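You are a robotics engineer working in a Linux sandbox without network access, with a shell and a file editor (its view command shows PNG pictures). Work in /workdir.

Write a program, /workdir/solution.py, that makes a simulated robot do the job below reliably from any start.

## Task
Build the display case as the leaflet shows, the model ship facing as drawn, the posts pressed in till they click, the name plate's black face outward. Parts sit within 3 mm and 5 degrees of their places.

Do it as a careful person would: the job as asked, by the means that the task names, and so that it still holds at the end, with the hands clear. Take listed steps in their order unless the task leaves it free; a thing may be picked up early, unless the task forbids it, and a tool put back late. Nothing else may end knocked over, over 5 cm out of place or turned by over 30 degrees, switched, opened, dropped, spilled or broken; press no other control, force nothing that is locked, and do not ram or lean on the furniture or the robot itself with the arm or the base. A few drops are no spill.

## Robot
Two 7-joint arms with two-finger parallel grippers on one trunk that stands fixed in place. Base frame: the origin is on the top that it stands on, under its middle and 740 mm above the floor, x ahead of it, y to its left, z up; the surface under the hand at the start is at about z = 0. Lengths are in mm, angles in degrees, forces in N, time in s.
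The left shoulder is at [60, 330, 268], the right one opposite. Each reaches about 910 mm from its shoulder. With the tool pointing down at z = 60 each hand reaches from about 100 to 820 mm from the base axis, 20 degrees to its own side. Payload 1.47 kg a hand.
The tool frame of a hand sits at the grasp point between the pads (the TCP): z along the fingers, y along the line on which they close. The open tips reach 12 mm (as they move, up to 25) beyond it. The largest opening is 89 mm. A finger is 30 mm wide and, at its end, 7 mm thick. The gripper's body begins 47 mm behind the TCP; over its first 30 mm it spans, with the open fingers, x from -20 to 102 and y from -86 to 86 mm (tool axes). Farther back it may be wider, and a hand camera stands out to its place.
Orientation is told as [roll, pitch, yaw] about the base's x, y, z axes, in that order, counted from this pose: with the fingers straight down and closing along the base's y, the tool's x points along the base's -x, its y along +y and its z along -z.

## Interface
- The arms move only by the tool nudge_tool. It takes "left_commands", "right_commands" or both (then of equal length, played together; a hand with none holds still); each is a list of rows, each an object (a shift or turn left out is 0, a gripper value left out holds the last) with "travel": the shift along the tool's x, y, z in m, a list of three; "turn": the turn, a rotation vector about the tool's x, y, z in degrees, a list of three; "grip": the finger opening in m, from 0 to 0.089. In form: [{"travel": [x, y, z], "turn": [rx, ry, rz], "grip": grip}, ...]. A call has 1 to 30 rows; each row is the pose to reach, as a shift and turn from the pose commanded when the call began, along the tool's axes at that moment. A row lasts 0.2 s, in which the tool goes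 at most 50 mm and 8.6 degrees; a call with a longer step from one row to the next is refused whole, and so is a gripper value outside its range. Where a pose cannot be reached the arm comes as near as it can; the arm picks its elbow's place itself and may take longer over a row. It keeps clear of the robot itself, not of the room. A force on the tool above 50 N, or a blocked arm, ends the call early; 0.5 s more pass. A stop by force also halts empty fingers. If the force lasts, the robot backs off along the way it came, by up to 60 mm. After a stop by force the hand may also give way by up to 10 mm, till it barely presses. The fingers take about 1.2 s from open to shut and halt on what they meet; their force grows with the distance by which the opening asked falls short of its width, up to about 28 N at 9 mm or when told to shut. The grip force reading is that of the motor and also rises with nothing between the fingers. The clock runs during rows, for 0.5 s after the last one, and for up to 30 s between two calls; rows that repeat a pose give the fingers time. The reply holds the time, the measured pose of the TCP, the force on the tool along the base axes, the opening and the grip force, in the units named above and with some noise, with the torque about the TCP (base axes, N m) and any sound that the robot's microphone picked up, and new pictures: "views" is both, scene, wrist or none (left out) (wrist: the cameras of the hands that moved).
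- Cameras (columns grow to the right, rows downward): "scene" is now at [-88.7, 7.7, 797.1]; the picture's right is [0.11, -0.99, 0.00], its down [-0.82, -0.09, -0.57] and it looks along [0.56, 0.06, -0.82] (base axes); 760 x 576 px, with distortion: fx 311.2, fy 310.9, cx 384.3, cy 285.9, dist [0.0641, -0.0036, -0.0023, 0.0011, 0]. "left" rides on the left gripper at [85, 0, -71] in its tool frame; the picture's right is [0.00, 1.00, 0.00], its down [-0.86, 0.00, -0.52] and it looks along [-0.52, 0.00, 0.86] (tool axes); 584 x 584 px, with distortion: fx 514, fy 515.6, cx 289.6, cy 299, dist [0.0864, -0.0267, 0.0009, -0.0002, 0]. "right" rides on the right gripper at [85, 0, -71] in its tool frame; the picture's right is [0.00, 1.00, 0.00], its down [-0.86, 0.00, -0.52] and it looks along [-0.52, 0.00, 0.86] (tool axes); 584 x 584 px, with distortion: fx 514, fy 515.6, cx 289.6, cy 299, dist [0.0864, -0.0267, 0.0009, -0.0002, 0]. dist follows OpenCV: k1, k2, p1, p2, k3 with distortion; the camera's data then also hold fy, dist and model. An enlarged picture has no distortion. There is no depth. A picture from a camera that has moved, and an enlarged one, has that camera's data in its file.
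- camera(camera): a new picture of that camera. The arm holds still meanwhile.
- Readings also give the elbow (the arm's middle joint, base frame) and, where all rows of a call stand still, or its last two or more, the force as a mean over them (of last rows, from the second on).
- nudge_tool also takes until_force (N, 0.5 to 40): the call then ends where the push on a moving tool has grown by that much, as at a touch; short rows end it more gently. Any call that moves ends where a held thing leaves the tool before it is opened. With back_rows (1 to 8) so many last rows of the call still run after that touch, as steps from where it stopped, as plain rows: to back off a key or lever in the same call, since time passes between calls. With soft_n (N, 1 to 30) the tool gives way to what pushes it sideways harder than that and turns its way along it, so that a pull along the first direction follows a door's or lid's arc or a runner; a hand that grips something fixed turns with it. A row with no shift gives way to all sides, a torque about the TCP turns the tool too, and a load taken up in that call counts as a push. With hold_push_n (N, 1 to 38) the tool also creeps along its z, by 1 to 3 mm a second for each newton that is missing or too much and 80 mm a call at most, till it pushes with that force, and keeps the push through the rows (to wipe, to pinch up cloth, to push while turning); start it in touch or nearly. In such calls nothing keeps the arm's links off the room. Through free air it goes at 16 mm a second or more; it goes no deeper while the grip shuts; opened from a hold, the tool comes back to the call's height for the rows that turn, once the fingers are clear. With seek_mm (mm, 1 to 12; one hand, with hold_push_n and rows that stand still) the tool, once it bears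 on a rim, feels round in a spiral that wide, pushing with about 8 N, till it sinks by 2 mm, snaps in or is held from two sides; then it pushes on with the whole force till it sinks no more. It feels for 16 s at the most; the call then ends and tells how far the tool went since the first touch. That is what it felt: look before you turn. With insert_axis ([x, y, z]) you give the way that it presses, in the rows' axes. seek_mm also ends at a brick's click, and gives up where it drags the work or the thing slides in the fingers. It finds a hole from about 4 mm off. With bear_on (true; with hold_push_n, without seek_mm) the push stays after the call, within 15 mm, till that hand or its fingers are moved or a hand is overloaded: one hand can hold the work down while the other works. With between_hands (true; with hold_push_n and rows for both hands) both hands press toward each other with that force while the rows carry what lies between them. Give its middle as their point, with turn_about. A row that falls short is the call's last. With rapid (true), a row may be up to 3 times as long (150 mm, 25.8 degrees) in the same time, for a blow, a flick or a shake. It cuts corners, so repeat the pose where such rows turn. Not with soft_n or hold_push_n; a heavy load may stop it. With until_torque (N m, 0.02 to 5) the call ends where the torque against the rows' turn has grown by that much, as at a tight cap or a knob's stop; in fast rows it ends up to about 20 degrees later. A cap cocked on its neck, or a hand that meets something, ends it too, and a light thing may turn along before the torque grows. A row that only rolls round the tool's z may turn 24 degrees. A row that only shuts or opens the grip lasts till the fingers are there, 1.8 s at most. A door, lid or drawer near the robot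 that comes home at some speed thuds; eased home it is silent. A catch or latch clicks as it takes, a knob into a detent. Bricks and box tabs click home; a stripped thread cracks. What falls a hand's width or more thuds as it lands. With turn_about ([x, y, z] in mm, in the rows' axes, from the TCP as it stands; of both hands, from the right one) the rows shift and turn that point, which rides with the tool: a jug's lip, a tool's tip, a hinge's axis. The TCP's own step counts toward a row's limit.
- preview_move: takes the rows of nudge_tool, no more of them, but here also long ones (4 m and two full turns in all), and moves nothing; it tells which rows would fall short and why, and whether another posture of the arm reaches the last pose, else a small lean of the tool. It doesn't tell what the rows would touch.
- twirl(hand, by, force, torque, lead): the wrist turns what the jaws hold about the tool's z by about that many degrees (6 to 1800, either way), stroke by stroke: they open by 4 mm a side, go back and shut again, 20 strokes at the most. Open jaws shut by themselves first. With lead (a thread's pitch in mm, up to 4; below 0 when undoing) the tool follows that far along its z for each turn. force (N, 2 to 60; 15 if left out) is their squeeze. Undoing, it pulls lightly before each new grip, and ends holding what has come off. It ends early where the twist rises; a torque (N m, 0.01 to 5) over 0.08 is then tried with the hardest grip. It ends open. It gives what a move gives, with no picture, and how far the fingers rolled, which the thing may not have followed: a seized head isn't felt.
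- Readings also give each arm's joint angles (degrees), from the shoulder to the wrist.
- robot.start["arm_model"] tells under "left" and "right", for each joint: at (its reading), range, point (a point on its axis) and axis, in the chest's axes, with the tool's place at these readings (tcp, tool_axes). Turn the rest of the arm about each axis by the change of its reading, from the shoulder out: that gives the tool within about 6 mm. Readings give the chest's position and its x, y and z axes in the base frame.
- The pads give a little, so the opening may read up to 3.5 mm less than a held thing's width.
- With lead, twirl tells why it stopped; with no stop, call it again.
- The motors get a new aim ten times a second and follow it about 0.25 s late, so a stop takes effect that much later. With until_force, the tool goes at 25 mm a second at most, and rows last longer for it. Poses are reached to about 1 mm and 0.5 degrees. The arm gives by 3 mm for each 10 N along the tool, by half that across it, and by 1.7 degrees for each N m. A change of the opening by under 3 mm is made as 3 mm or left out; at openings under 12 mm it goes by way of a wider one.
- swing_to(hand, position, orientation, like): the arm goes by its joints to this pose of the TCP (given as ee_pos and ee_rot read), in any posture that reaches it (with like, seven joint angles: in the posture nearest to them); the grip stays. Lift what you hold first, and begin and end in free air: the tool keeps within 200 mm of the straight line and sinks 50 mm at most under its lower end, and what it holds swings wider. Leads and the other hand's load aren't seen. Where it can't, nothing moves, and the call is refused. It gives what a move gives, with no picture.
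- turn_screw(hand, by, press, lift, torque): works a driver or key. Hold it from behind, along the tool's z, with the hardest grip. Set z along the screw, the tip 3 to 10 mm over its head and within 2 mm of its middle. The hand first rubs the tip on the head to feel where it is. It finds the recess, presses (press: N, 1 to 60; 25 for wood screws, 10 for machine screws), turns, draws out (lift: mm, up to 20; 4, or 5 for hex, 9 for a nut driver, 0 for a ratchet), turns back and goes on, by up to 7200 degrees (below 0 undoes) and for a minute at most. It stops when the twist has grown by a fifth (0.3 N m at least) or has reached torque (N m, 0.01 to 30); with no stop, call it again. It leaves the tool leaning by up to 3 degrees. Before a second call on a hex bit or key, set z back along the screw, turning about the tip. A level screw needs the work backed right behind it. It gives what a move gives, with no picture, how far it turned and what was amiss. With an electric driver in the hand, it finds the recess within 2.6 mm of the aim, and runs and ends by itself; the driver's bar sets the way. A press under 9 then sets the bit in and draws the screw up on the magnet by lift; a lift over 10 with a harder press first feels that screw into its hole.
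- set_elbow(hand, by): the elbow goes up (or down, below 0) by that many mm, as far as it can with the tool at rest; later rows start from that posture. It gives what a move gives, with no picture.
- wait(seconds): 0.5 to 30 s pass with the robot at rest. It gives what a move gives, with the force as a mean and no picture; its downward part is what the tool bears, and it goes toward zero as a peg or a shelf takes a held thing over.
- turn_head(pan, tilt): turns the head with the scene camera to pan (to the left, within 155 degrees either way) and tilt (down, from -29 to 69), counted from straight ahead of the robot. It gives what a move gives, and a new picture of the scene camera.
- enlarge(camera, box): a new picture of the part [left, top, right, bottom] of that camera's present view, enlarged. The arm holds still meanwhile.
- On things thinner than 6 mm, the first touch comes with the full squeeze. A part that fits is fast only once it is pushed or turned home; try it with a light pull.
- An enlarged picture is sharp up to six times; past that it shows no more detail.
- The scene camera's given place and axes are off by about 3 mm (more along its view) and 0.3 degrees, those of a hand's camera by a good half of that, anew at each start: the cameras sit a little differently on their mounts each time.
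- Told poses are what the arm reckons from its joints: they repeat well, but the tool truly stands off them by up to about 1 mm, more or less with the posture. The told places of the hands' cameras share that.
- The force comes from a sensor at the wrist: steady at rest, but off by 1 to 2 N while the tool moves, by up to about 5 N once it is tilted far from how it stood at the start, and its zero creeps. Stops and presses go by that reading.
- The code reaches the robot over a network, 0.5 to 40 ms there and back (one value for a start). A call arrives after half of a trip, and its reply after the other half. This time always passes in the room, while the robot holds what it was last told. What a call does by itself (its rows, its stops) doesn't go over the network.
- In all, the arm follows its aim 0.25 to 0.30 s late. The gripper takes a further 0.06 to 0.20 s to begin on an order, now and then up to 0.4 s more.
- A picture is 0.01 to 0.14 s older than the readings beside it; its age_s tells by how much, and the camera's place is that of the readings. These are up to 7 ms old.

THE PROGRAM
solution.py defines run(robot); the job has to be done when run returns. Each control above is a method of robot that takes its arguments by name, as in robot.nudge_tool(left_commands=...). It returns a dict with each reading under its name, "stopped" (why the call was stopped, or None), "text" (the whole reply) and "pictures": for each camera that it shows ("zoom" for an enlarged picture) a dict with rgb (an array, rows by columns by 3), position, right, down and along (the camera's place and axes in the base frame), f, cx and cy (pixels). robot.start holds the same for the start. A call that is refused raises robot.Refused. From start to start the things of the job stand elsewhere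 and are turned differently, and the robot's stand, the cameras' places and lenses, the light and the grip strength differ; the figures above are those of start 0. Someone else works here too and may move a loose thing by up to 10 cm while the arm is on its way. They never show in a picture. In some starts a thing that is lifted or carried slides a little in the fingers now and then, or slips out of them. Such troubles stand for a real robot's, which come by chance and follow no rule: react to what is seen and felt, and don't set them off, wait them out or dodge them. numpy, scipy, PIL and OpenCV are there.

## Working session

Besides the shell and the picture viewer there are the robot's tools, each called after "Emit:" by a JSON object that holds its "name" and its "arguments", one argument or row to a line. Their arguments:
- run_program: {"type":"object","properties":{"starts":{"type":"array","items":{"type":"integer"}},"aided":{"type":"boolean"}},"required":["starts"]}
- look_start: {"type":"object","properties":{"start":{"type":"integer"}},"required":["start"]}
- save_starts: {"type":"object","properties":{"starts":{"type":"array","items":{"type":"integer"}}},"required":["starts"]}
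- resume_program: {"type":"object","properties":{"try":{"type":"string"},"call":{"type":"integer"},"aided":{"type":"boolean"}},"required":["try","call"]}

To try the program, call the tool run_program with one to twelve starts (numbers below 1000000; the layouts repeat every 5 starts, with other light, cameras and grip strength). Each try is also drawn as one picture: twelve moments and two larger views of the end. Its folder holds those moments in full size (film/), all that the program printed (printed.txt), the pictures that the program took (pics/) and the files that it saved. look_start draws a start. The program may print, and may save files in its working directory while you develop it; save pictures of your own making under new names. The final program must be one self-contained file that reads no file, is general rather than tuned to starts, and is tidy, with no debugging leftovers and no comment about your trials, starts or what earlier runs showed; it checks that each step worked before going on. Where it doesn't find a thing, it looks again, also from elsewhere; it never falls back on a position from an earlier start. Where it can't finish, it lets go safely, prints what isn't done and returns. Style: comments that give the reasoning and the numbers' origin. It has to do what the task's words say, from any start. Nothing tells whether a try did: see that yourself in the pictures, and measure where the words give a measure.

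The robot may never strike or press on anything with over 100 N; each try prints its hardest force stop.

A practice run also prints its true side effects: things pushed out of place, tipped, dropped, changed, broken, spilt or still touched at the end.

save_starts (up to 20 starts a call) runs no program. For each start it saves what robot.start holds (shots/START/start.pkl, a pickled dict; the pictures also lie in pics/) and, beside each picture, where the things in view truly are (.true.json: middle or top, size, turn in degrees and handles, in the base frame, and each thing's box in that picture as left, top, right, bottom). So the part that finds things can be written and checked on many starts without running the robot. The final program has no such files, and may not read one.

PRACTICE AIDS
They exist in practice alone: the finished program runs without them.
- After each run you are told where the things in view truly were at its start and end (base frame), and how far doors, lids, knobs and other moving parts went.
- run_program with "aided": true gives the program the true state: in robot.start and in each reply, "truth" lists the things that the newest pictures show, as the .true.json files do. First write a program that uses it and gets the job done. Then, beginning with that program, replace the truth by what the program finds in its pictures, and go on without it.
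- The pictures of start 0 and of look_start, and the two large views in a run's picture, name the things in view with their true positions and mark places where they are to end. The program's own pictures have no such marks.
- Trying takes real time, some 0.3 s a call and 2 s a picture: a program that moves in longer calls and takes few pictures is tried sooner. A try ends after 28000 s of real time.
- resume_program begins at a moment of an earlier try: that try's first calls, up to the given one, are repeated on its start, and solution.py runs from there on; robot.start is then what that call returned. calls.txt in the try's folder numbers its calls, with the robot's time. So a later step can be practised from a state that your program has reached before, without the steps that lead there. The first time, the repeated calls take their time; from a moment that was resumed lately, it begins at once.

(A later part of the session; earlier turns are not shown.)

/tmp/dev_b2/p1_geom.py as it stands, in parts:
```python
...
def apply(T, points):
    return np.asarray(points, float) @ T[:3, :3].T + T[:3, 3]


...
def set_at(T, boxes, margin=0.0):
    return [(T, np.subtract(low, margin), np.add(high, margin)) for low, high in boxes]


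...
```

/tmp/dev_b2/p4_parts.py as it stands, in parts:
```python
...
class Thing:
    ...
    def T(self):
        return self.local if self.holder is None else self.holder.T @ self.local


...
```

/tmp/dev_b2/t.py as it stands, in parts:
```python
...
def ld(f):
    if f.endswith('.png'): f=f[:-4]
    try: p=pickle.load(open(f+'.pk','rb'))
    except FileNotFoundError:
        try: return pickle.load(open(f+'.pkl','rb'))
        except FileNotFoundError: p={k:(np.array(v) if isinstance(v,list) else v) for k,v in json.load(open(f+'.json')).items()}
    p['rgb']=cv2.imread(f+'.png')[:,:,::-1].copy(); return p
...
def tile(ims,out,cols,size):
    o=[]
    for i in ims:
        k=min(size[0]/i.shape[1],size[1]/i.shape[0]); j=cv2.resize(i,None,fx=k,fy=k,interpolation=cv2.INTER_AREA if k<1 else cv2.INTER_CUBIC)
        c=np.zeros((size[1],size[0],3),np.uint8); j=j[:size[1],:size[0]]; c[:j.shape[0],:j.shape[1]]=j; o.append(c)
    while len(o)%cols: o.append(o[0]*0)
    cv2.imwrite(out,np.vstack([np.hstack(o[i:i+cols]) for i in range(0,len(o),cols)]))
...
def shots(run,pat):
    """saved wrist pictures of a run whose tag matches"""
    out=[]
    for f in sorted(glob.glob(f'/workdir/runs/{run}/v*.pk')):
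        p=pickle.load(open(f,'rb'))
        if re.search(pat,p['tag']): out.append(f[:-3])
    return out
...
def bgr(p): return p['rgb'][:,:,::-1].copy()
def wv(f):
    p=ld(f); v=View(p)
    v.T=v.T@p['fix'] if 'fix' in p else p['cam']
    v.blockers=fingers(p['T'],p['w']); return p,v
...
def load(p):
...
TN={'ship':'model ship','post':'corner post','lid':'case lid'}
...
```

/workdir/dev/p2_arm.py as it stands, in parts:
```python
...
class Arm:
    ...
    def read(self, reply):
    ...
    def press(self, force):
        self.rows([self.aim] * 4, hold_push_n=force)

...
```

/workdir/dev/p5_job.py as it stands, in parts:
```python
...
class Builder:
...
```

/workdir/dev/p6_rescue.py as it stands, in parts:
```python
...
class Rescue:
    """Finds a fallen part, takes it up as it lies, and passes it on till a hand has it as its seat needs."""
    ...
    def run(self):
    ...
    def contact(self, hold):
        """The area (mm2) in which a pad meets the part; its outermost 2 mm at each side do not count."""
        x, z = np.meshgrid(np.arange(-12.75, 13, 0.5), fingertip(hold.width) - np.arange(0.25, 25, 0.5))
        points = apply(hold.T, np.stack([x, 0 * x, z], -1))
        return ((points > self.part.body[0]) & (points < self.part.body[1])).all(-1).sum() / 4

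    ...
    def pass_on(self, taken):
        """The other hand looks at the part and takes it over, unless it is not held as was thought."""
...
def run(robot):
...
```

Emit:
{"name": "run_program", "arguments": {
  "starts": [1,2,4,5],
  "aided": true
}}

```text
start 1: the program ran to its end; ended at 1348 s after 725 calls; force stops 0; side effects: none; picture: runs/025_start1/film.png
truly, at the start (base frame, mm): plinth middle [480.0, 190.0, 11.0], turned 42.0 degrees; star backdrop middle [194.0, 50.0, 53.0], turned 56.0 degrees; wide pane middle [230.0, 26.0, 53.0], turned 56.0 degrees; narrow pane middle [265.0, 2.0, 53.0], turned 56.0 degrees; narrow pane middle [301.0, -22.0, 53.0], turned 56.0 degrees; name plate middle [337.0, -46.0, 20.0], turned 56.0 degrees; model ship middle [699.0, 301.0, 35.0], turned 48.0 degrees; case lid middle [619.0, 373.0, 20.0], turned 48.0 degrees; corner post middle [499.0, 384.0, 60.0], turned 48.0 degrees; corner post middle [531.0, 420.0, 60.0], turned 48.0 degrees; corner post middle [564.0, 456.0, 60.0], turned 48.0 degrees; corner post middle [596.0, 491.0, 60.0], turned 48.0 degrees; display case leaflet middle [322.0, 489.0, 133.0], turned 55.0 degrees; pane tray middle [265.0, 2.0, 11.0], turned 56.0 degrees; post tray middle [631.0, 362.0, 10.0], turned 48.0 degrees
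truly, at the end (base frame, mm): plinth middle [480.0, 189.0, 11.0], turned 42.0 degrees; star backdrop middle [448.0, 226.0, 67.0], turned -138.0 degrees; wide pane middle [504.0, 163.0, 67.0], turned -138.0 degrees; narrow pane middle [522.0, 235.0, 67.0], turned 132.0 degrees; narrow pane middle [430.0, 153.0, 67.0], turned -48.0 degrees; name plate middle [328.0, -39.0, 27.0], turned 56.0 degrees; model ship middle [476.0, 195.0, 46.0], turned 42.0 degrees; case lid middle [476.0, 194.0, 122.0], turned 42.0 degrees; corner post middle [401.0, 184.0, 62.0], turned 42.0 degrees; corner post middle [494.0, 267.0, 62.0], turned 42.0 degrees; corner post middle [458.0, 122.0, 62.0], turned 42.0 degrees; corner post middle [550.0, 205.0, 62.0], turned 42.0 degrees; display case leaflet middle [322.0, 489.0, 133.0], turned 55.0 degrees; post tray middle [630.0, 362.0, 10.0], turned 48.0 degrees
star backdrop: dropped on purpose from 85
narrow pane: the narrow pane stops 90 mm over its seat
narrow pane: dropped on purpose from 104
narrow pane: the narrow pane stops 91 mm over its seat
narrow pane: the narrow pane stops 91 mm over its seat
narrow pane: the narrow pane stops 91 mm over its seat
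wide pane: dropped on purpose from 92
wide pane: the fingers closed to 0.0 mm, not on the wide pane
name plate: dropped on purpose from 32
HOPELESS the name plate cannot be turned into a grip for its seat

start 2: the program ran to its end; ended at 2247 s after 765 calls; force stops 0; side effects: none; picture: runs/025_start2/film.png
truly, at the start (base frame, mm): plinth middle [447.0, 121.0, 11.0], turned 74.0 degrees; star backdrop middle [350.0, -102.0, 53.0], turned 91.0 degrees; wide pane middle [393.0, -102.0, 53.0], turned 91.0 degrees; narrow pane middle [436.0, -101.0, 53.0], turned 91.0 degrees; narrow pane middle [479.0, -101.0, 53.0], turned 91.0 degrees; name plate middle [522.0, -100.0, 20.0], turned 91.0 degrees; model ship middle [526.0, 363.0, 35.0], turned 89.0 degrees; case lid middle [418.0, 363.0, 20.0], turned 89.0 degrees; corner post middle [322.0, 340.0, 60.0], turned 89.0 degrees; corner post middle [323.0, 388.0, 60.0], turned 89.0 degrees; corner post middle [323.0, 435.0, 60.0], turned 89.0 degrees; post tray middle [434.0, 362.0, 10.0], turned 89.0 degrees; pane tray middle [435.0, -101.0, 11.0], turned 91.0 degrees; display case leaflet middle [165.0, -9.0, 133.0], turned 90.0 degrees
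truly, at the end (base frame, mm): plinth middle [447.0, 121.0, 11.0], turned 74.0 degrees; star backdrop middle [400.0, 134.0, 67.0], turned 74.0 degrees; wide pane middle [374.0, -102.0, 53.0], turned 91.0 degrees; narrow pane middle [381.0, -92.0, 50.0], turned 91.0 degrees; narrow pane middle [424.0, 63.0, 67.0], turned 164.0 degrees; name plate middle [499.0, -103.0, 27.0], turned 91.0 degrees; model ship middle [441.0, 123.0, 46.0], turned 74.0 degrees; case lid middle [441.0, 123.0, 122.0], turned 74.0 degrees; corner post middle [383.0, 74.0, 62.0], turned 74.0 degrees; corner post middle [417.0, 194.0, 62.0], turned 74.0 degrees; corner post middle [464.0, 52.0, 62.0], turned 74.0 degrees; corner post middle [497.0, 171.0, 62.0], turned 74.0 degrees; post tray middle [434.0, 362.0, 10.0], turned 89.0 degrees
star backdrop: dropped on purpose from 53
narrow pane: dropped on purpose from 104
HOPELESS the narrow pane lies where the fingers cannot get hold of it
wide pane: the fingers closed to 8.0 mm, not on the wide pane
wide pane: the fingers closed to 8.0 mm, not on the wide pane
wide pane: the fingers closed to 8.0 mm, not on the wide pane
wide pane: the fingers closed to 8.0 mm, not on the wide pane
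wide pane: the fingers closed to 8.0 mm, not on the wide pane
HOPELESS the wide pane lies where the fingers cannot get hold of it
name plate: dropped on purpose from 107
HOPELESS the name plate lies where the fingers cannot get hold of it

start 4: the program ran to its end; ended at 627 s after 417 calls; force stops 0; side effects: none; picture: runs/025_start4/film.png
truly, at the start (base frame, mm): plinth middle [395.0, -6.0, 11.0], turned 93.0 degrees; star backdrop middle [359.0, -216.0, 53.0], turned 86.0 degrees; wide pane middle [401.0, -219.0, 53.0], turned 86.0 degrees; narrow pane middle [444.0, -222.0, 53.0], turned 86.0 degrees; narrow pane middle [487.0, -225.0, 53.0], turned 86.0 degrees; name plate middle [530.0, -228.0, 20.0], turned 86.0 degrees; model ship middle [520.0, 249.0, 35.0], turned 85.0 degrees; case lid middle [412.0, 257.0, 20.0], turned 85.0 degrees; corner post middle [311.0, 193.0, 60.0], turned 85.0 degrees; corner post middle [315.0, 241.0, 60.0], turned 85.0 degrees; corner post middle [319.0, 289.0, 60.0], turned 85.0 degrees; corner post middle [322.0, 337.0, 60.0], turned 85.0 degrees; post tray middle [428.0, 256.0, 10.0], turned 85.0 degrees; pane tray middle [443.0, -222.0, 11.0], turned 86.0 degrees; display case leaflet middle [164.0, -40.0, 133.0], turned 90.0 degrees
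truly, at the end (base frame, mm): plinth middle [395.0, -7.0, 11.0], turned 93.0 degrees; star backdrop middle [386.0, -223.0, 47.0], turned 86.0 degrees; wide pane middle [405.0, -219.0, 53.0], turned 86.0 degrees; narrow pane middle [446.0, -222.0, 53.0], turned 86.0 degrees; narrow pane middle [489.0, -225.0, 53.0], turned 86.0 degrees; name plate middle [532.0, -228.0, 20.0], turned 86.0 degrees; model ship middle [388.0, -6.0, 46.0], turned 93.0 degrees; case lid middle [412.0, 257.0, 20.0], turned 85.0 degrees; corner post middle [350.0, -71.0, 62.0], turned 3.0 degrees; corner post middle [343.0, 52.0, 62.0], turned 3.0 degrees; corner post middle [434.0, -67.0, 62.0], turned 3.0 degrees; corner post middle [427.0, 57.0, 62.0], turned 93.0 degrees; post tray middle [428.0, 256.0, 10.0], turned 85.0 degrees; pane tray middle [445.0, -222.0, 11.0], turned 86.0 degrees
star backdrop: dropped on purpose from 80
star backdrop: the star backdrop stops 95 mm over its seat
star backdrop: the star backdrop stops 90 mm over its seat
star backdrop: the star backdrop stops 85 mm over its seat
star backdrop: the star backdrop stops 82 mm over its seat
star backdrop: the star backdrop stops 80 mm over its seat
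star backdrop: the star backdrop stops 78 mm over its seat
star backdrop: the star backdrop stops 75 mm over its seat
star backdrop: the star backdrop stops 71 mm over its seat
star backdrop: the star backdrop stops 69 mm over its seat
Stopped: the star backdrop stops 69 mm over its seat
Not done: star backdrop, narrow pane, narrow pane, wide pane, lid, name plate

start 5: the program ran to its end; ended at 2073 s after 725 calls; force stops 0; side effects: none; picture: runs/025_start5/film.png
truly, at the start (base frame, mm): plinth middle [438.0, 8.0, 11.0], turned 95.0 degrees; star backdrop middle [359.0, -219.0, 53.0], turned 93.0 degrees; wide pane middle [402.0, -216.0, 53.0], turned 93.0 degrees; narrow pane middle [445.0, -214.0, 53.0], turned 93.0 degrees; narrow pane middle [488.0, -212.0, 53.0], turned 93.0 degrees; name plate middle [531.0, -210.0, 20.0], turned 93.0 degrees; model ship middle [546.0, 260.0, 35.0], turned 87.0 degrees; case lid middle [438.0, 265.0, 20.0], turned 87.0 degrees; corner post middle [338.0, 199.0, 60.0], turned 87.0 degrees; corner post middle [340.0, 247.0, 60.0], turned 87.0 degrees; corner post middle [343.0, 295.0, 60.0], turned 87.0 degrees; corner post middle [346.0, 343.0, 60.0], turned 87.0 degrees; pane tray middle [444.0, -214.0, 11.0], turned 93.0 degrees; display case leaflet middle [188.0, 60.0, 133.0], turned 90.0 degrees; post tray middle [454.0, 264.0, 10.0], turned 87.0 degrees
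truly, at the end (base frame, mm): plinth middle [439.0, 8.0, 11.0], turned 95.0 degrees; star backdrop middle [390.0, 4.0, 67.0], turned 95.0 degrees; wide pane middle [404.0, -221.0, 53.0], turned 94.0 degrees; narrow pane middle [446.0, -225.0, 29.0], turned 94.0 degrees; narrow pane middle [492.0, -215.0, 53.0], turned 94.0 degrees; name plate middle [535.0, -211.0, 20.0], turned 94.0 degrees; model ship middle [432.0, 9.0, 46.0], turned 95.0 degrees; case lid middle [438.0, 265.0, 20.0], turned 87.0 degrees; corner post middle [395.0, -58.0, 62.0], turned 5.0 degrees; corner post middle [385.0, 66.0, 62.0], turned 95.0 degrees; corner post middle [479.0, -51.0, 62.0], turned 5.0 degrees; corner post middle [468.0, 73.0, 62.0], turned 95.0 degrees; post tray middle [454.0, 264.0, 10.0], turned 87.0 degrees; pane tray middle [448.0, -217.0, 11.0], turned 94.0 degrees
star backdrop: dropped on purpose from 46
narrow pane: dropped on purpose from 95
HOPELESS the narrow pane is not to be found
narrow pane: the fingers closed to 8.0 mm, not on the narrow pane
narrow pane: the fingers closed to 8.0 mm, not on the narrow pane
narrow pane: the fingers closed to 8.0 mm, not on the narrow pane
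narrow pane: the fingers closed to 8.0 mm, not on the narrow pane
narrow pane: the fingers closed to 10.0 mm, not on the narrow pane
narrow pane: the fingers closed to 9.5 mm, not on the narrow pane
narrow pane: the hand met something on the way to the narrow pane
narrow pane: the hand met something on the way to the narrow pane
narrow pane: the hand met something on the way to the narrow pane
narrow pane: the hand met something on the way to the narrow pane
Stopped: the hand met something on the way to the narrow pane
Not done: narrow pane, narrow pane, wide pane, lid, name plate
```

```bash
cd /workdir; cat > dev/rs <<'E'
#!/bin/bash
for r in "$@"; do for d in /workdir/runs/$r*; do echo == ${d##*/}; /workdir/dev/lg $d '^# (pass|drag|hopel)|MISHAP|FOUND|PLAN|REFUSED' 400 | sed -E 's/^#  ?//; s/ z \[[^]]*\] x \[[^]]*\]//; s/^pass_on.*/>/; s/MISHAP dropped on purpose from/DROP/' | cut -c1-${W:-200} | awk '/^>$/{printf " >";next}{printf "\n%s",$0}'; echo; grep -m1 -o 'hardest press.*' $d/log.txt; done; done
E
dev/rs 025
```

```text
== 025_start1

DROP 85
FOUND star backdrop  mid [210.2,33.9,58.6] z [0.43,-0.26,0.87] TRUE [210.0,34.0,60.0] tilt 30
PLAN 181 right lean 42 w3  at [75.2,0.0,35.3] area 58  1 >
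MISHAP the narrow pane stops 90 mm over its seat
DROP 104
FOUND narrow pane  mid [258.7,-2.6,28.8] z [-0.72,0.48,0.5] TRUE [259.0,-2.0,29.0] tilt 60
PLAN 148 right lean 30 w77  at [0.0,13.3,70.0] area 78  1 > > >
414 REFUSED swing_to {'position': [500.0,-45.0,382.0],'orientation': [14.0,44.0,-80.0],'like': [33.0,-10.0,-13.0,116.0,45.0,57.0,-94.0]} it found no way there; nothing moved
MISHAP the narrow pane stops 91 mm over its seat
MISHAP the narrow pane stops 91 mm over its seat
MISHAP the narrow pane stops 91 mm over its seat
DROP 92
FOUND wide pane  mid [286.3,10.4,21.9] z [-0.8,0.6,-0.0] TRUE [286.0,11.0,23.0] tilt 90
PLAN 422 right lean 50 w3  at [-45.0,0.0,-15.1] area 260 scoop 1
MISHAP the fingers closed to 0.0 mm,not on the wide pane
FOUND wide pane  mid [280.6,14.4,28.6] z [0.76,-0.51,0.41] TRUE [281.0,14.0,28.0] tilt 66
PLAN 423 right lean 60 w3  at [45.0,0.0,99.1] area 416 scoop 3 > > >
DROP 32
FOUND name plate  mid [328.9,-40.6,26.6] z [-0.0,-0.0,-1.0] TRUE [329.0,-40.0,27.0] tilt 0
PLAN 87 right lean 0 w3  at [0.0,0.0,-5.1] area 520  1 >
hopeless the name plate cannot be turned into a grip for its seat
MISHAP the name plate cannot be turned into a grip for its seat
== 025_start2

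DROP 53
FOUND star backdrop home mid [350.1,-102.2,53.2] z [0.0,0.0,1.0] TRUE [350.0,-102.0,53.0] tilt 0
DROP 104
FOUND narrow pane  mid [410.2,94.8,21.1] z [-0.27,-0.96,-0.0] TRUE [401.0,-92.0,49.0] tilt 12
hopeless the narrow pane lies where the fingers cannot get hold of it
MISHAP the narrow pane lies where the fingers cannot get hold of it
MISHAP the fingers closed to 8.0 mm,not on the wide pane
MISHAP the fingers closed to 8.0 mm,not on the wide pane
FOUND wide pane home mid [389.2,-101.5,53.0] z [0.0,0.0,1.0] TRUE [387.0,-102.0,53.0] tilt 0
MISHAP the fingers closed to 8.0 mm,not on the wide pane
FOUND wide pane  mid [382.1,-102.1,49.4] z [-0.04,0.0,1.0] TRUE [383.0,-102.0,53.0] tilt 0
PLAN 26 left lean 2 w3 final at [0.0,0.0,78.0] area 650  0
MISHAP the fingers closed to 8.0 mm,not on the wide pane
FOUND wide pane  mid [377.7,-102.5,49.6] z [-0.03,-0.0,1.0] TRUE [379.0,-102.0,53.0] tilt 0
PLAN 26 left lean 2 w3 final at [0.0,0.0,78.0] area 650  0
MISHAP the fingers closed to 8.0 mm,not on the wide pane
FOUND wide pane  mid [472.7,135.2,20.5] z [0.96,-0.27,0.0] TRUE [374.0,-102.0,53.0] tilt 0
hopeless the wide pane lies where the fingers cannot get hold of it
MISHAP the wide pane lies where the fingers cannot get hold of it
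DROP 107
FOUND name plate  mid [486.5,58.6,19.3] z [-0.92,0.26,-0.3] TRUE [499.0,-103.0,27.0] tilt 0
hopeless the name plate lies where the fingers cannot get hold of it
MISHAP the name plate lies where the fingers cannot get hold of it
== 025_start4

DROP 80
FOUND star backdrop  mid [389.7,-229.9,48.4] z [0.27,-0.02,0.96] TRUE [389.0,-230.0,49.0] tilt 16
PLAN 125 right lean 16 w3  at [-65.0,0.0,85.1] area 162  2 > >
MISHAP the star backdrop stops 95 mm over its seat
MISHAP the star backdrop stops 90 mm over its seat
MISHAP the star backdrop stops 85 mm over its seat
MISHAP the star backdrop stops 82 mm over its seat
MISHAP the star backdrop stops 80 mm over its seat
MISHAP the star backdrop stops 78 mm over its seat
MISHAP the star backdrop stops 75 mm over its seat
MISHAP the star backdrop stops 71 mm over its seat
MISHAP the star backdrop stops 69 mm over its seat
== 025_start5

DROP 46
FOUND star backdrop  mid [363.6,-216.8,65.8] z [0.0,-0.0,1.0] TRUE [364.0,-217.0,66.0] tilt 0
PLAN 28 right lean 0 w3 final at [0.0,0.0,78.0] area 650  0
DROP 95
hopeless the narrow pane is not to be found
MISHAP the narrow pane is not to be found
MISHAP the fingers closed to 8.0 mm,not on the narrow pane
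MISHAP the fingers closed to 8.0 mm,not on the narrow pane
FOUND narrow pane home mid [490.8,-211.7,53.2] z [0.0,0.0,1.0] TRUE [493.0,-212.0,53.0] tilt 0
MISHAP the fingers closed to 8.0 mm,not on the narrow pane
FOUND narrow pane home mid [493.1,-211.5,53.1] z [0.0,0.0,1.0] TRUE [496.0,-212.0,53.0] tilt 0
MISHAP the fingers closed to 8.0 mm,not on the narrow pane
FOUND narrow pane  mid [492.4,-213.4,48.6] z [0.07,0.01,1.0] TRUE [492.0,-214.0,50.0] tilt 4
PLAN 115 right lean 30 w3  at [-46.8,0.0,46.0] area 267  1
MISHAP the fingers closed to 10.0 mm,not on the narrow pane
FOUND narrow pane  mid [493.9,-211.9,53.5] z [-0.04,0.01,1.0] TRUE [494.0,-212.0,53.0] tilt 2
PLAN 127 right lean 45 w3  at [42.1,0.0,51.8] area 483  1
MISHAP the fingers closed to 9.5 mm,not on the narrow pane
FOUND narrow pane  mid [453.2,-221.3,29.2] z [-0.85,-0.07,0.52] TRUE [453.0,-221.0,29.0] tilt 60
PLAN 133 right lean 31 w77  at [0.0,10.3,55.0] area 78  1
MISHAP the hand met something on the way to the narrow pane
FOUND narrow pane  mid [453.3,-221.2,28.8] z [-0.85,-0.06,0.52] TRUE [453.0,-221.0,29.0] tilt 60
PLAN 135 right lean 31 w77  at [0.0,15.0,40.0] area 78  1
MISHAP the hand met something on the way to the narrow pane
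FOUND narrow pane  mid [453.4,-221.9,28.9] z [-0.85,-0.05,0.52] TRUE [453.0,-222.0,29.0] tilt 60
PLAN 149 right lean 47 w77  at [0.0,12.1,67.6] area 78  1
MISHAP the hand met something on the way to the narrow pane
FOUND narrow pane  mid [447.9,-224.0,29.2] z [-0.86,-0.07,0.51] TRUE [448.0,-224.0,29.0] tilt 60
PLAN 192 right lean 31 w77  at [0.0,13.2,50.0] area 78  1
MISHAP the hand met something on the way to the narrow pane
```

```bash
cd /workdir; dev/lg runs/025_start1 'PLAN|refit|#  TO|passed|REFUSED|^# pass' 200 | sed -n 4,26p; echo; dev/lg runs/025_start1 'PLAN|refit|#  TO|passed|^# pass' 200 | tail -8; echo;  dev/lg runs/025_start4 'PLAN|refit|#  TO|passed|^# pass' 200 | tail -11; n=$(grep -n 'stops 95' runs/025_start4/log.txt | cut -d: -f1); sed -n "$((n-22)),$((n+1))p" runs/025_start4/log.txt > /tmp/log.txt; dev/lg /tmp | grep -vE 'wait|camera'
```

```text
# pass_on star backdrop
#  TO w3 final at [0.0,0.0,78.0] z [0.0,0.0,-1.0] x [-1.0,0.0,0.0] area 650
#  refit 3 1.5 [1.4,-0.4,0.9,-0.1,-0.2,0.2] 0.75
#  refit 3 6 [1.4,-0.4,0.9,-0.1,-0.2,0.2] 0.75
#  passed mid [499.8,-1.0,381.4] z [-0.17,0.26,0.95] TRUE [500.0,0.0,381.0] tilt 18
#  refit 3 1.0 [10.0,3.5,1.6,2.7,-13.5,15.0] 0.08
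#  refit 6 2.5 [-0.1,-0.1,-0.0,-0.2,0.1,-0.1] 0.75
#  PLAN 148 right lean 30 w77  at [0.0,13.3,70.0] z [0.0,-1.0,0.0] x [0.0,-0.0,-1.0] area 78  1
# pass_on narrow pane
#  TO w3  at [-33.6,0.0,30.0] z [1.0,0.0,0.0] x [0.0,0.0,-1.0] area 650
#  refit 3 1.5 [-0.4,0.7,0.4,0.0,0.1,0.0] 0.77
#  refit 3 6 [-0.3,0.7,0.4,0.0,0.0,0.0] 0.77
#  passed mid [499.6,-0.1,380.4] z [-1.0,0.0,0.08] TRUE [499.0,0.0,380.0] tilt 85
# pass_on narrow pane
#  TO w3  at [33.6,0.0,15.0] z [-1.0,0.0,-0.0] x [-0.0,0.0,1.0] area 650
#  refit 3 1.5 [-0.1,0.8,0.4,0.4,0.3,-0.0] 0.68
#  refit 3 6 [-0.2,0.8,0.4,0.4,0.3,-0.0] 0.69
#  passed mid [499.4,0.3,379.3] z [-0.09,0.0,-1.0] TRUE [499.0,0.0,379.0] tilt 175
# pass_on narrow pane
#  TO w3 final at [0.0,0.0,78.0] z [0.0,0.0,-1.0] x [-1.0,0.0,0.0] area 650
414 REFUSED swing_to {'position': [500.0,-45.0,382.0],'orientation': [14.0,44.0,-80.0],'like': [33.0,-10.0,-13.0,116.0,45.0,57.0,-94.0]} it found no way there; nothing moved
#  refit 2 1.5 [0.6,0.4,-1.1,0.0,-0.2,-0.0] 0.72
#  refit 2 6 [0.6,0.4,-1.1,0.0,-0.2,-0.0] 0.71

#  refit 3 1.0 [4.2,3.2,-2.5,6.7,-12.4,6.3] 0.38
#  refit 6 2.5 [-0.0,-0.1,-0.1,0.0,0.1,-0.0] 0.66
#  PLAN 87 right lean 0 w3  at [0.0,0.0,-5.1] z [-0.0,0.0,1.0] x [1.0,0.0,0.0] area 520  1
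# pass_on name plate
#  TO w60 final at [-0.0,-9.4,31.7] z [0.0,0.26,-0.97] x [-0.0,-0.97,-0.26] area 35
#  refit 3 1.5 [0.8,-0.1,24.5,0.2,-179.9,1.2] 0.56
#  refit 3 6 [0.8,-0.1,24.5,179.5,0.2,-0.1] 0.72
#  passed mid [501.7,0.3,379.7] z [0.01,-0.99,0.14] TRUE [501.0,0.0,380.0] tilt 82

#  PLAN 125 right lean 16 w3  at [-65.0,0.0,85.1] z [0.0,0.0,-1.0] x [1.0,0.0,0.0] area 162  2
# pass_on star backdrop
#  TO w3  at [-53.6,0.0,30.0] z [1.0,0.0,0.0] x [0.0,0.0,-1.0] area 650
#  refit 2 1.5 [-3.8,-0.3,-3.8,0.2,4.5,-0.3] 0.92
#  refit 2 6 [-3.7,-0.3,-3.8,0.2,4.5,-0.3] 0.92
#  passed mid [499.7,3.1,377.3] z [-0.11,-0.76,0.64] TRUE [499.0,4.0,377.0] tilt 50
# pass_on star backdrop
#  TO w3 final at [0.0,0.0,78.0] z [0.0,0.0,-1.0] x [-1.0,0.0,0.0] area 650
#  refit 2 1.5 [-1.1,0.2,0.5,-0.3,-0.0,-0.1] 0.70
#  refit 2 6 [-1.1,0.2,0.6,-0.3,-0.0,-0.1] 0.70
#  passed mid [500.4,0.4,381.3] z [-0.12,-0.71,0.7] TRUE [501.0,0.0,380.0] tilt 46
274 l  n=7 [-0.2,0.0,-59.7] | p=[488.2,90.6,449.0] r=[14.1,-44.1,-100.0] F=[-0.3,-0.8,0.6] M=[0.13,0.0,0.02] w=16.6 gf=0.1  
275 swing l {'hand': 'left'} | p=[449.3,420.3,330.2] r=[0.1,0.0,179.9] F=[-0.4,-1.0,0.4] M=[0.15,-0.06,0.0] w=16.6 gf=0.0  
#  passed mid [500.4,0.4,381.3] z [-0.12,-0.71,0.7] TRUE [501.0,0.0,380.0] tilt 46
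276 swing r {'hand': 'right'} | p=[390.8,58.1,300.0] r=[0.2,-0.1,-86.7] F=[0.4,0.3,0.1] M=[-0.03,0.05,0.01] w=3.0 gf=17.7  
# carry star backdrop
277 r  n=1 [0.0,0.0,0.0] | p=[390.9,57.9,299.5] r=[-0.3,0.0,-86.7] F=[0.5,0.2,0.2] M=[-0.01,0.07,0.01] w=3.0 gf=18.2  
278 r  n=6 [-38.6,0.4,73.0] | p=[393.5,18.8,226.5] r=[-0.4,-0.1,-87.2] F=[0.1,0.3,0.2] M=[-0.04,0.01,0.01] w=3.0 gf=17.6  
279 r  n=1 [0.7,0.0,-0.4] | p=[393.4,20.3,227.7] r=[-0.4,-0.1,-87.1] F=[0.3,0.1,0.2] M=[-0.01,0.04,0.0] w=3.0 gf=17.4  
#  settle plinth [0.4,-0.5,0.0,-0.0] 0.70
282 r  n=5 [-25.4,-48.5,-0.0] | p=[346.4,-7.4,227.6] r=[-0.2,0.1,-87.1] F=[0.2,0.4,0.1] M=[-0.04,0.03,0.0] w=3.0 gf=17.9  
283 r  n=1 [-0.5,0.0,6.4] | p=[346.2,-7.9,220.7] r=[-0.1,0.1,-87.1] F=[0.2,0.4,0.2] M=[-0.05,0.03,0.0] w=3.0 gf=18.6  
#  fit still_there [0.0,0.0,-0.0,0.0,0.0,-0.0] 0.86
286 r {'until_force': 4} n=5 [-0.1,0.0,24.9] | p=[346.3,-8.4,196.1] r=[-0.2,0.1,-87.1] F=[0.3,0.2,0.2] M=[-0.01,0.05,0.0] w=3.0 gf=17.5  
# insert star backdrop
287 r {'until_force': 5} n=30 [-0.3,0.1,100.0] | p=[346.6,-7.9,194.9] r=[-0.1,-0.1,-87.2] F=[0.1,0.1,0.2] M=[-0.01,0.0,0.0] w=3.0 gf=18.7 TOUCH 
288 r {'until_force': 7} n=30 [-0.3,0.0,98.9] | p=[347.1,-7.7,194.5] r=[-0.1,0.0,-86.8] F=[0.3,0.3,0.3] M=[-0.02,0.05,0.0] w=3.0 gf=17.7 TOUCH 
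#  MISHAP the star backdrop stops 95 mm over its seat
# recover star backdrop
```

```bash
cd /workdir; cat > /tmp/f1.py <<'E'
exec(open('/workdir/dev/t.py').read())
class Rb: pass
r1=lambda v: np.round(v,1).tolist()
hs=lambda s,h: 'w%g %s at %s z %s x %s area %d'%(h.width,'final' if h.final else '',r1(h.T[:3,3]),np.round(h.T[:3,2],2).tolist(),np.round(h.T[:3,0],2).tolist(),s.contact(h))
def finds(run):
    """(name, files) for each find of a run"""
    out=[];cur=None
    for l in open(f'/workdir/runs/{run}/log.txt'):
        if l.startswith('# ') and not l.startswith('#  '):
            cur=None
            if l.startswith('# find'): cur=[l[7:].strip(),[]]; out.append(cur)
        elif cur and ' camera ' in l and "scene" not in l: cur[1].append('/workdir/runs/%s/v%03d'%(run,int(l.split()[0])))
    return out
def setup(run,k,i,n=3):
    global B
    Rb.start=pickle.load(open('/workdir/shots/%d/start.pkl'%(int(run.split('start')[1])%5),'rb')); B=Builder(Rb)
    name,fs=finds(run)[k]; p=ld(fs[0]); load(p); part=B.parts[i]; assert part.name==name
    part.holder,part.local=None,p['world'][name+str(i+3)]; B.arm=B.arms[1]; R=Rescue(B,part); vs=[]
    for f in fs[:n]:
        v=wv(f)[1]; v.doubt=0; v.blockers+=[box for thing in R.others for box in set_at(thing.T,thing.solids,-1)]; vs.append(v)
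    tr={(tuple(t['centre']),t['tilt']) for f in fs[:n] for t in ld(f)['truth'] if t['name']==TN.get(name,name)}
    return R,vs,apply(part.T,part.middle)*(1,1,0),tr,fs
if __name__=='__main__':
    R,vs,spot,tr,fs=setup('025_start5',1,6); print(tr,spot)
    ims=[bgr(ld(f)) for f in fs[:3]]
    R,vs,spot,tr,fs=setup('025_start2',1,6); print(tr,spot)
    tile(ims+[bgr(ld(f)) for f in fs[:3]],'/tmp/a.png',3,(480,480))
    p=ld(shots('025_start4','carry star')[0]); print([(t['centre'],t['tilt'],t['yaw']) for t in p['truth'] if 'backdrop' in t['name']],apply(p['world']['star backdrop8'],(0,0,45)))
E
python3 /tmp/f1.py; dev/lg runs/025_start5 'hunt|refit' 170| sed -n 4,8p;  dev/lg runs/025_start2 'hunt|refit' 170| sed -n 3,12p
```

```text
{((490.0, -212.0, 53.0), 3), ((480.0, -215.0, 50.0), 8)} [ 451.24 -212.11    0.  ]
{((479.0, -101.0, 53.0), 0), ((401.0, -92.0, 49.0), 12)} [430.35 -93.07   0.  ]
[([393.0, 17.0, 190.0], 2, -87.0)] [393.19  19.55 194.75]
#  hunt 0.30 mid [359.4,-156.6,5.8] z [1.0,0.06,-0.0]; 0.28 mid [527.7,-271.1,5.1] z [-1.0,-0.06,-0.01];
#  refit 3 1.0 [7.3,-3.6,-3.2,-1.1,-8.2,-4.8] 0.07
#  hunt 0.28 mid [527.5,-272.2,5.3] z [-1.0,-0.06,0.01]; 0.27 mid [527.3,-272.2,4.5] z [1.0,0.06,0.0];
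#  hunt 0.36 mid [464.2,-32.1,13.5] z [0.97,0.1,0.21]; 0.34 mid [463.1,-31.2,21.5] z [-1.0,-0.08,-0.03];
#  hunt 0.35 mid [440.1,-32.7,21.4] z [-0.99,-0.11,0.07]; 0.31 mid [421.5,-36.0,11.4] z [1.0,0.08,0.02];
#  hunt 0.32 mid [354.8,-164.0,7.0] z [1.0,0.01,-0.0]; 0.30 mid [353.4,-40.0,6.7] z [-1.0,-0.01,0.01];
#  refit 3 1.0 [-5.0,-5.6,0.8,-8.2,6.3,1.8] 0.09
#  hunt 0.29 mid [520.6,-44.5,6.1] z [-0.01,1.0,-0.0]; 0.28 mid [515.4,-162.5,6.5] z [-1.0,-0.01,-0.01];
#  hunt 0.39 mid [463.8,79.9,20.0] z [-0.27,-0.96,0.01]; 0.38 mid [455.8,75.4,20.1] z [0.96,-0.27,0.02];
#  hunt 0.45 mid [410.3,95.2,21.8] z [-0.27,-0.96,-0.0]; 0.33 mid [407.7,93.0,9.3] z [-0.28,-0.96,0.04];
#  refit 6 2.5 [0.1,-0.4,0.4,0.4,-0.1,-1.4] 0.43
#  hunt 0.31 mid [346.6,-46.4,4.8] z [-0.01,1.0,0.02]; 0.30 mid [348.0,-157.6,5.2] z [0.01,-1.0,0.03];
#  hunt 0.25 mid [354.7,-164.4,5.0] z [-1.0,-0.01,0.04]; 0.24 mid [354.7,-164.3,4.8] z [1.0,0.01,-0.05];
#  hunt 0.30 mid [514.4,-162.9,6.2] z [1.0,0.03,0.07]; 0.28 mid [521.0,-156.4,6.6] z [0.03,-1.0,-0.06];
#  hunt 0.30 mid [347.8,-144.2,6.5] z [-1.0,-0.01,0.01]; 0.29 mid [361.7,-157.6,8.7] z [-0.01,1.0,0.03];
```

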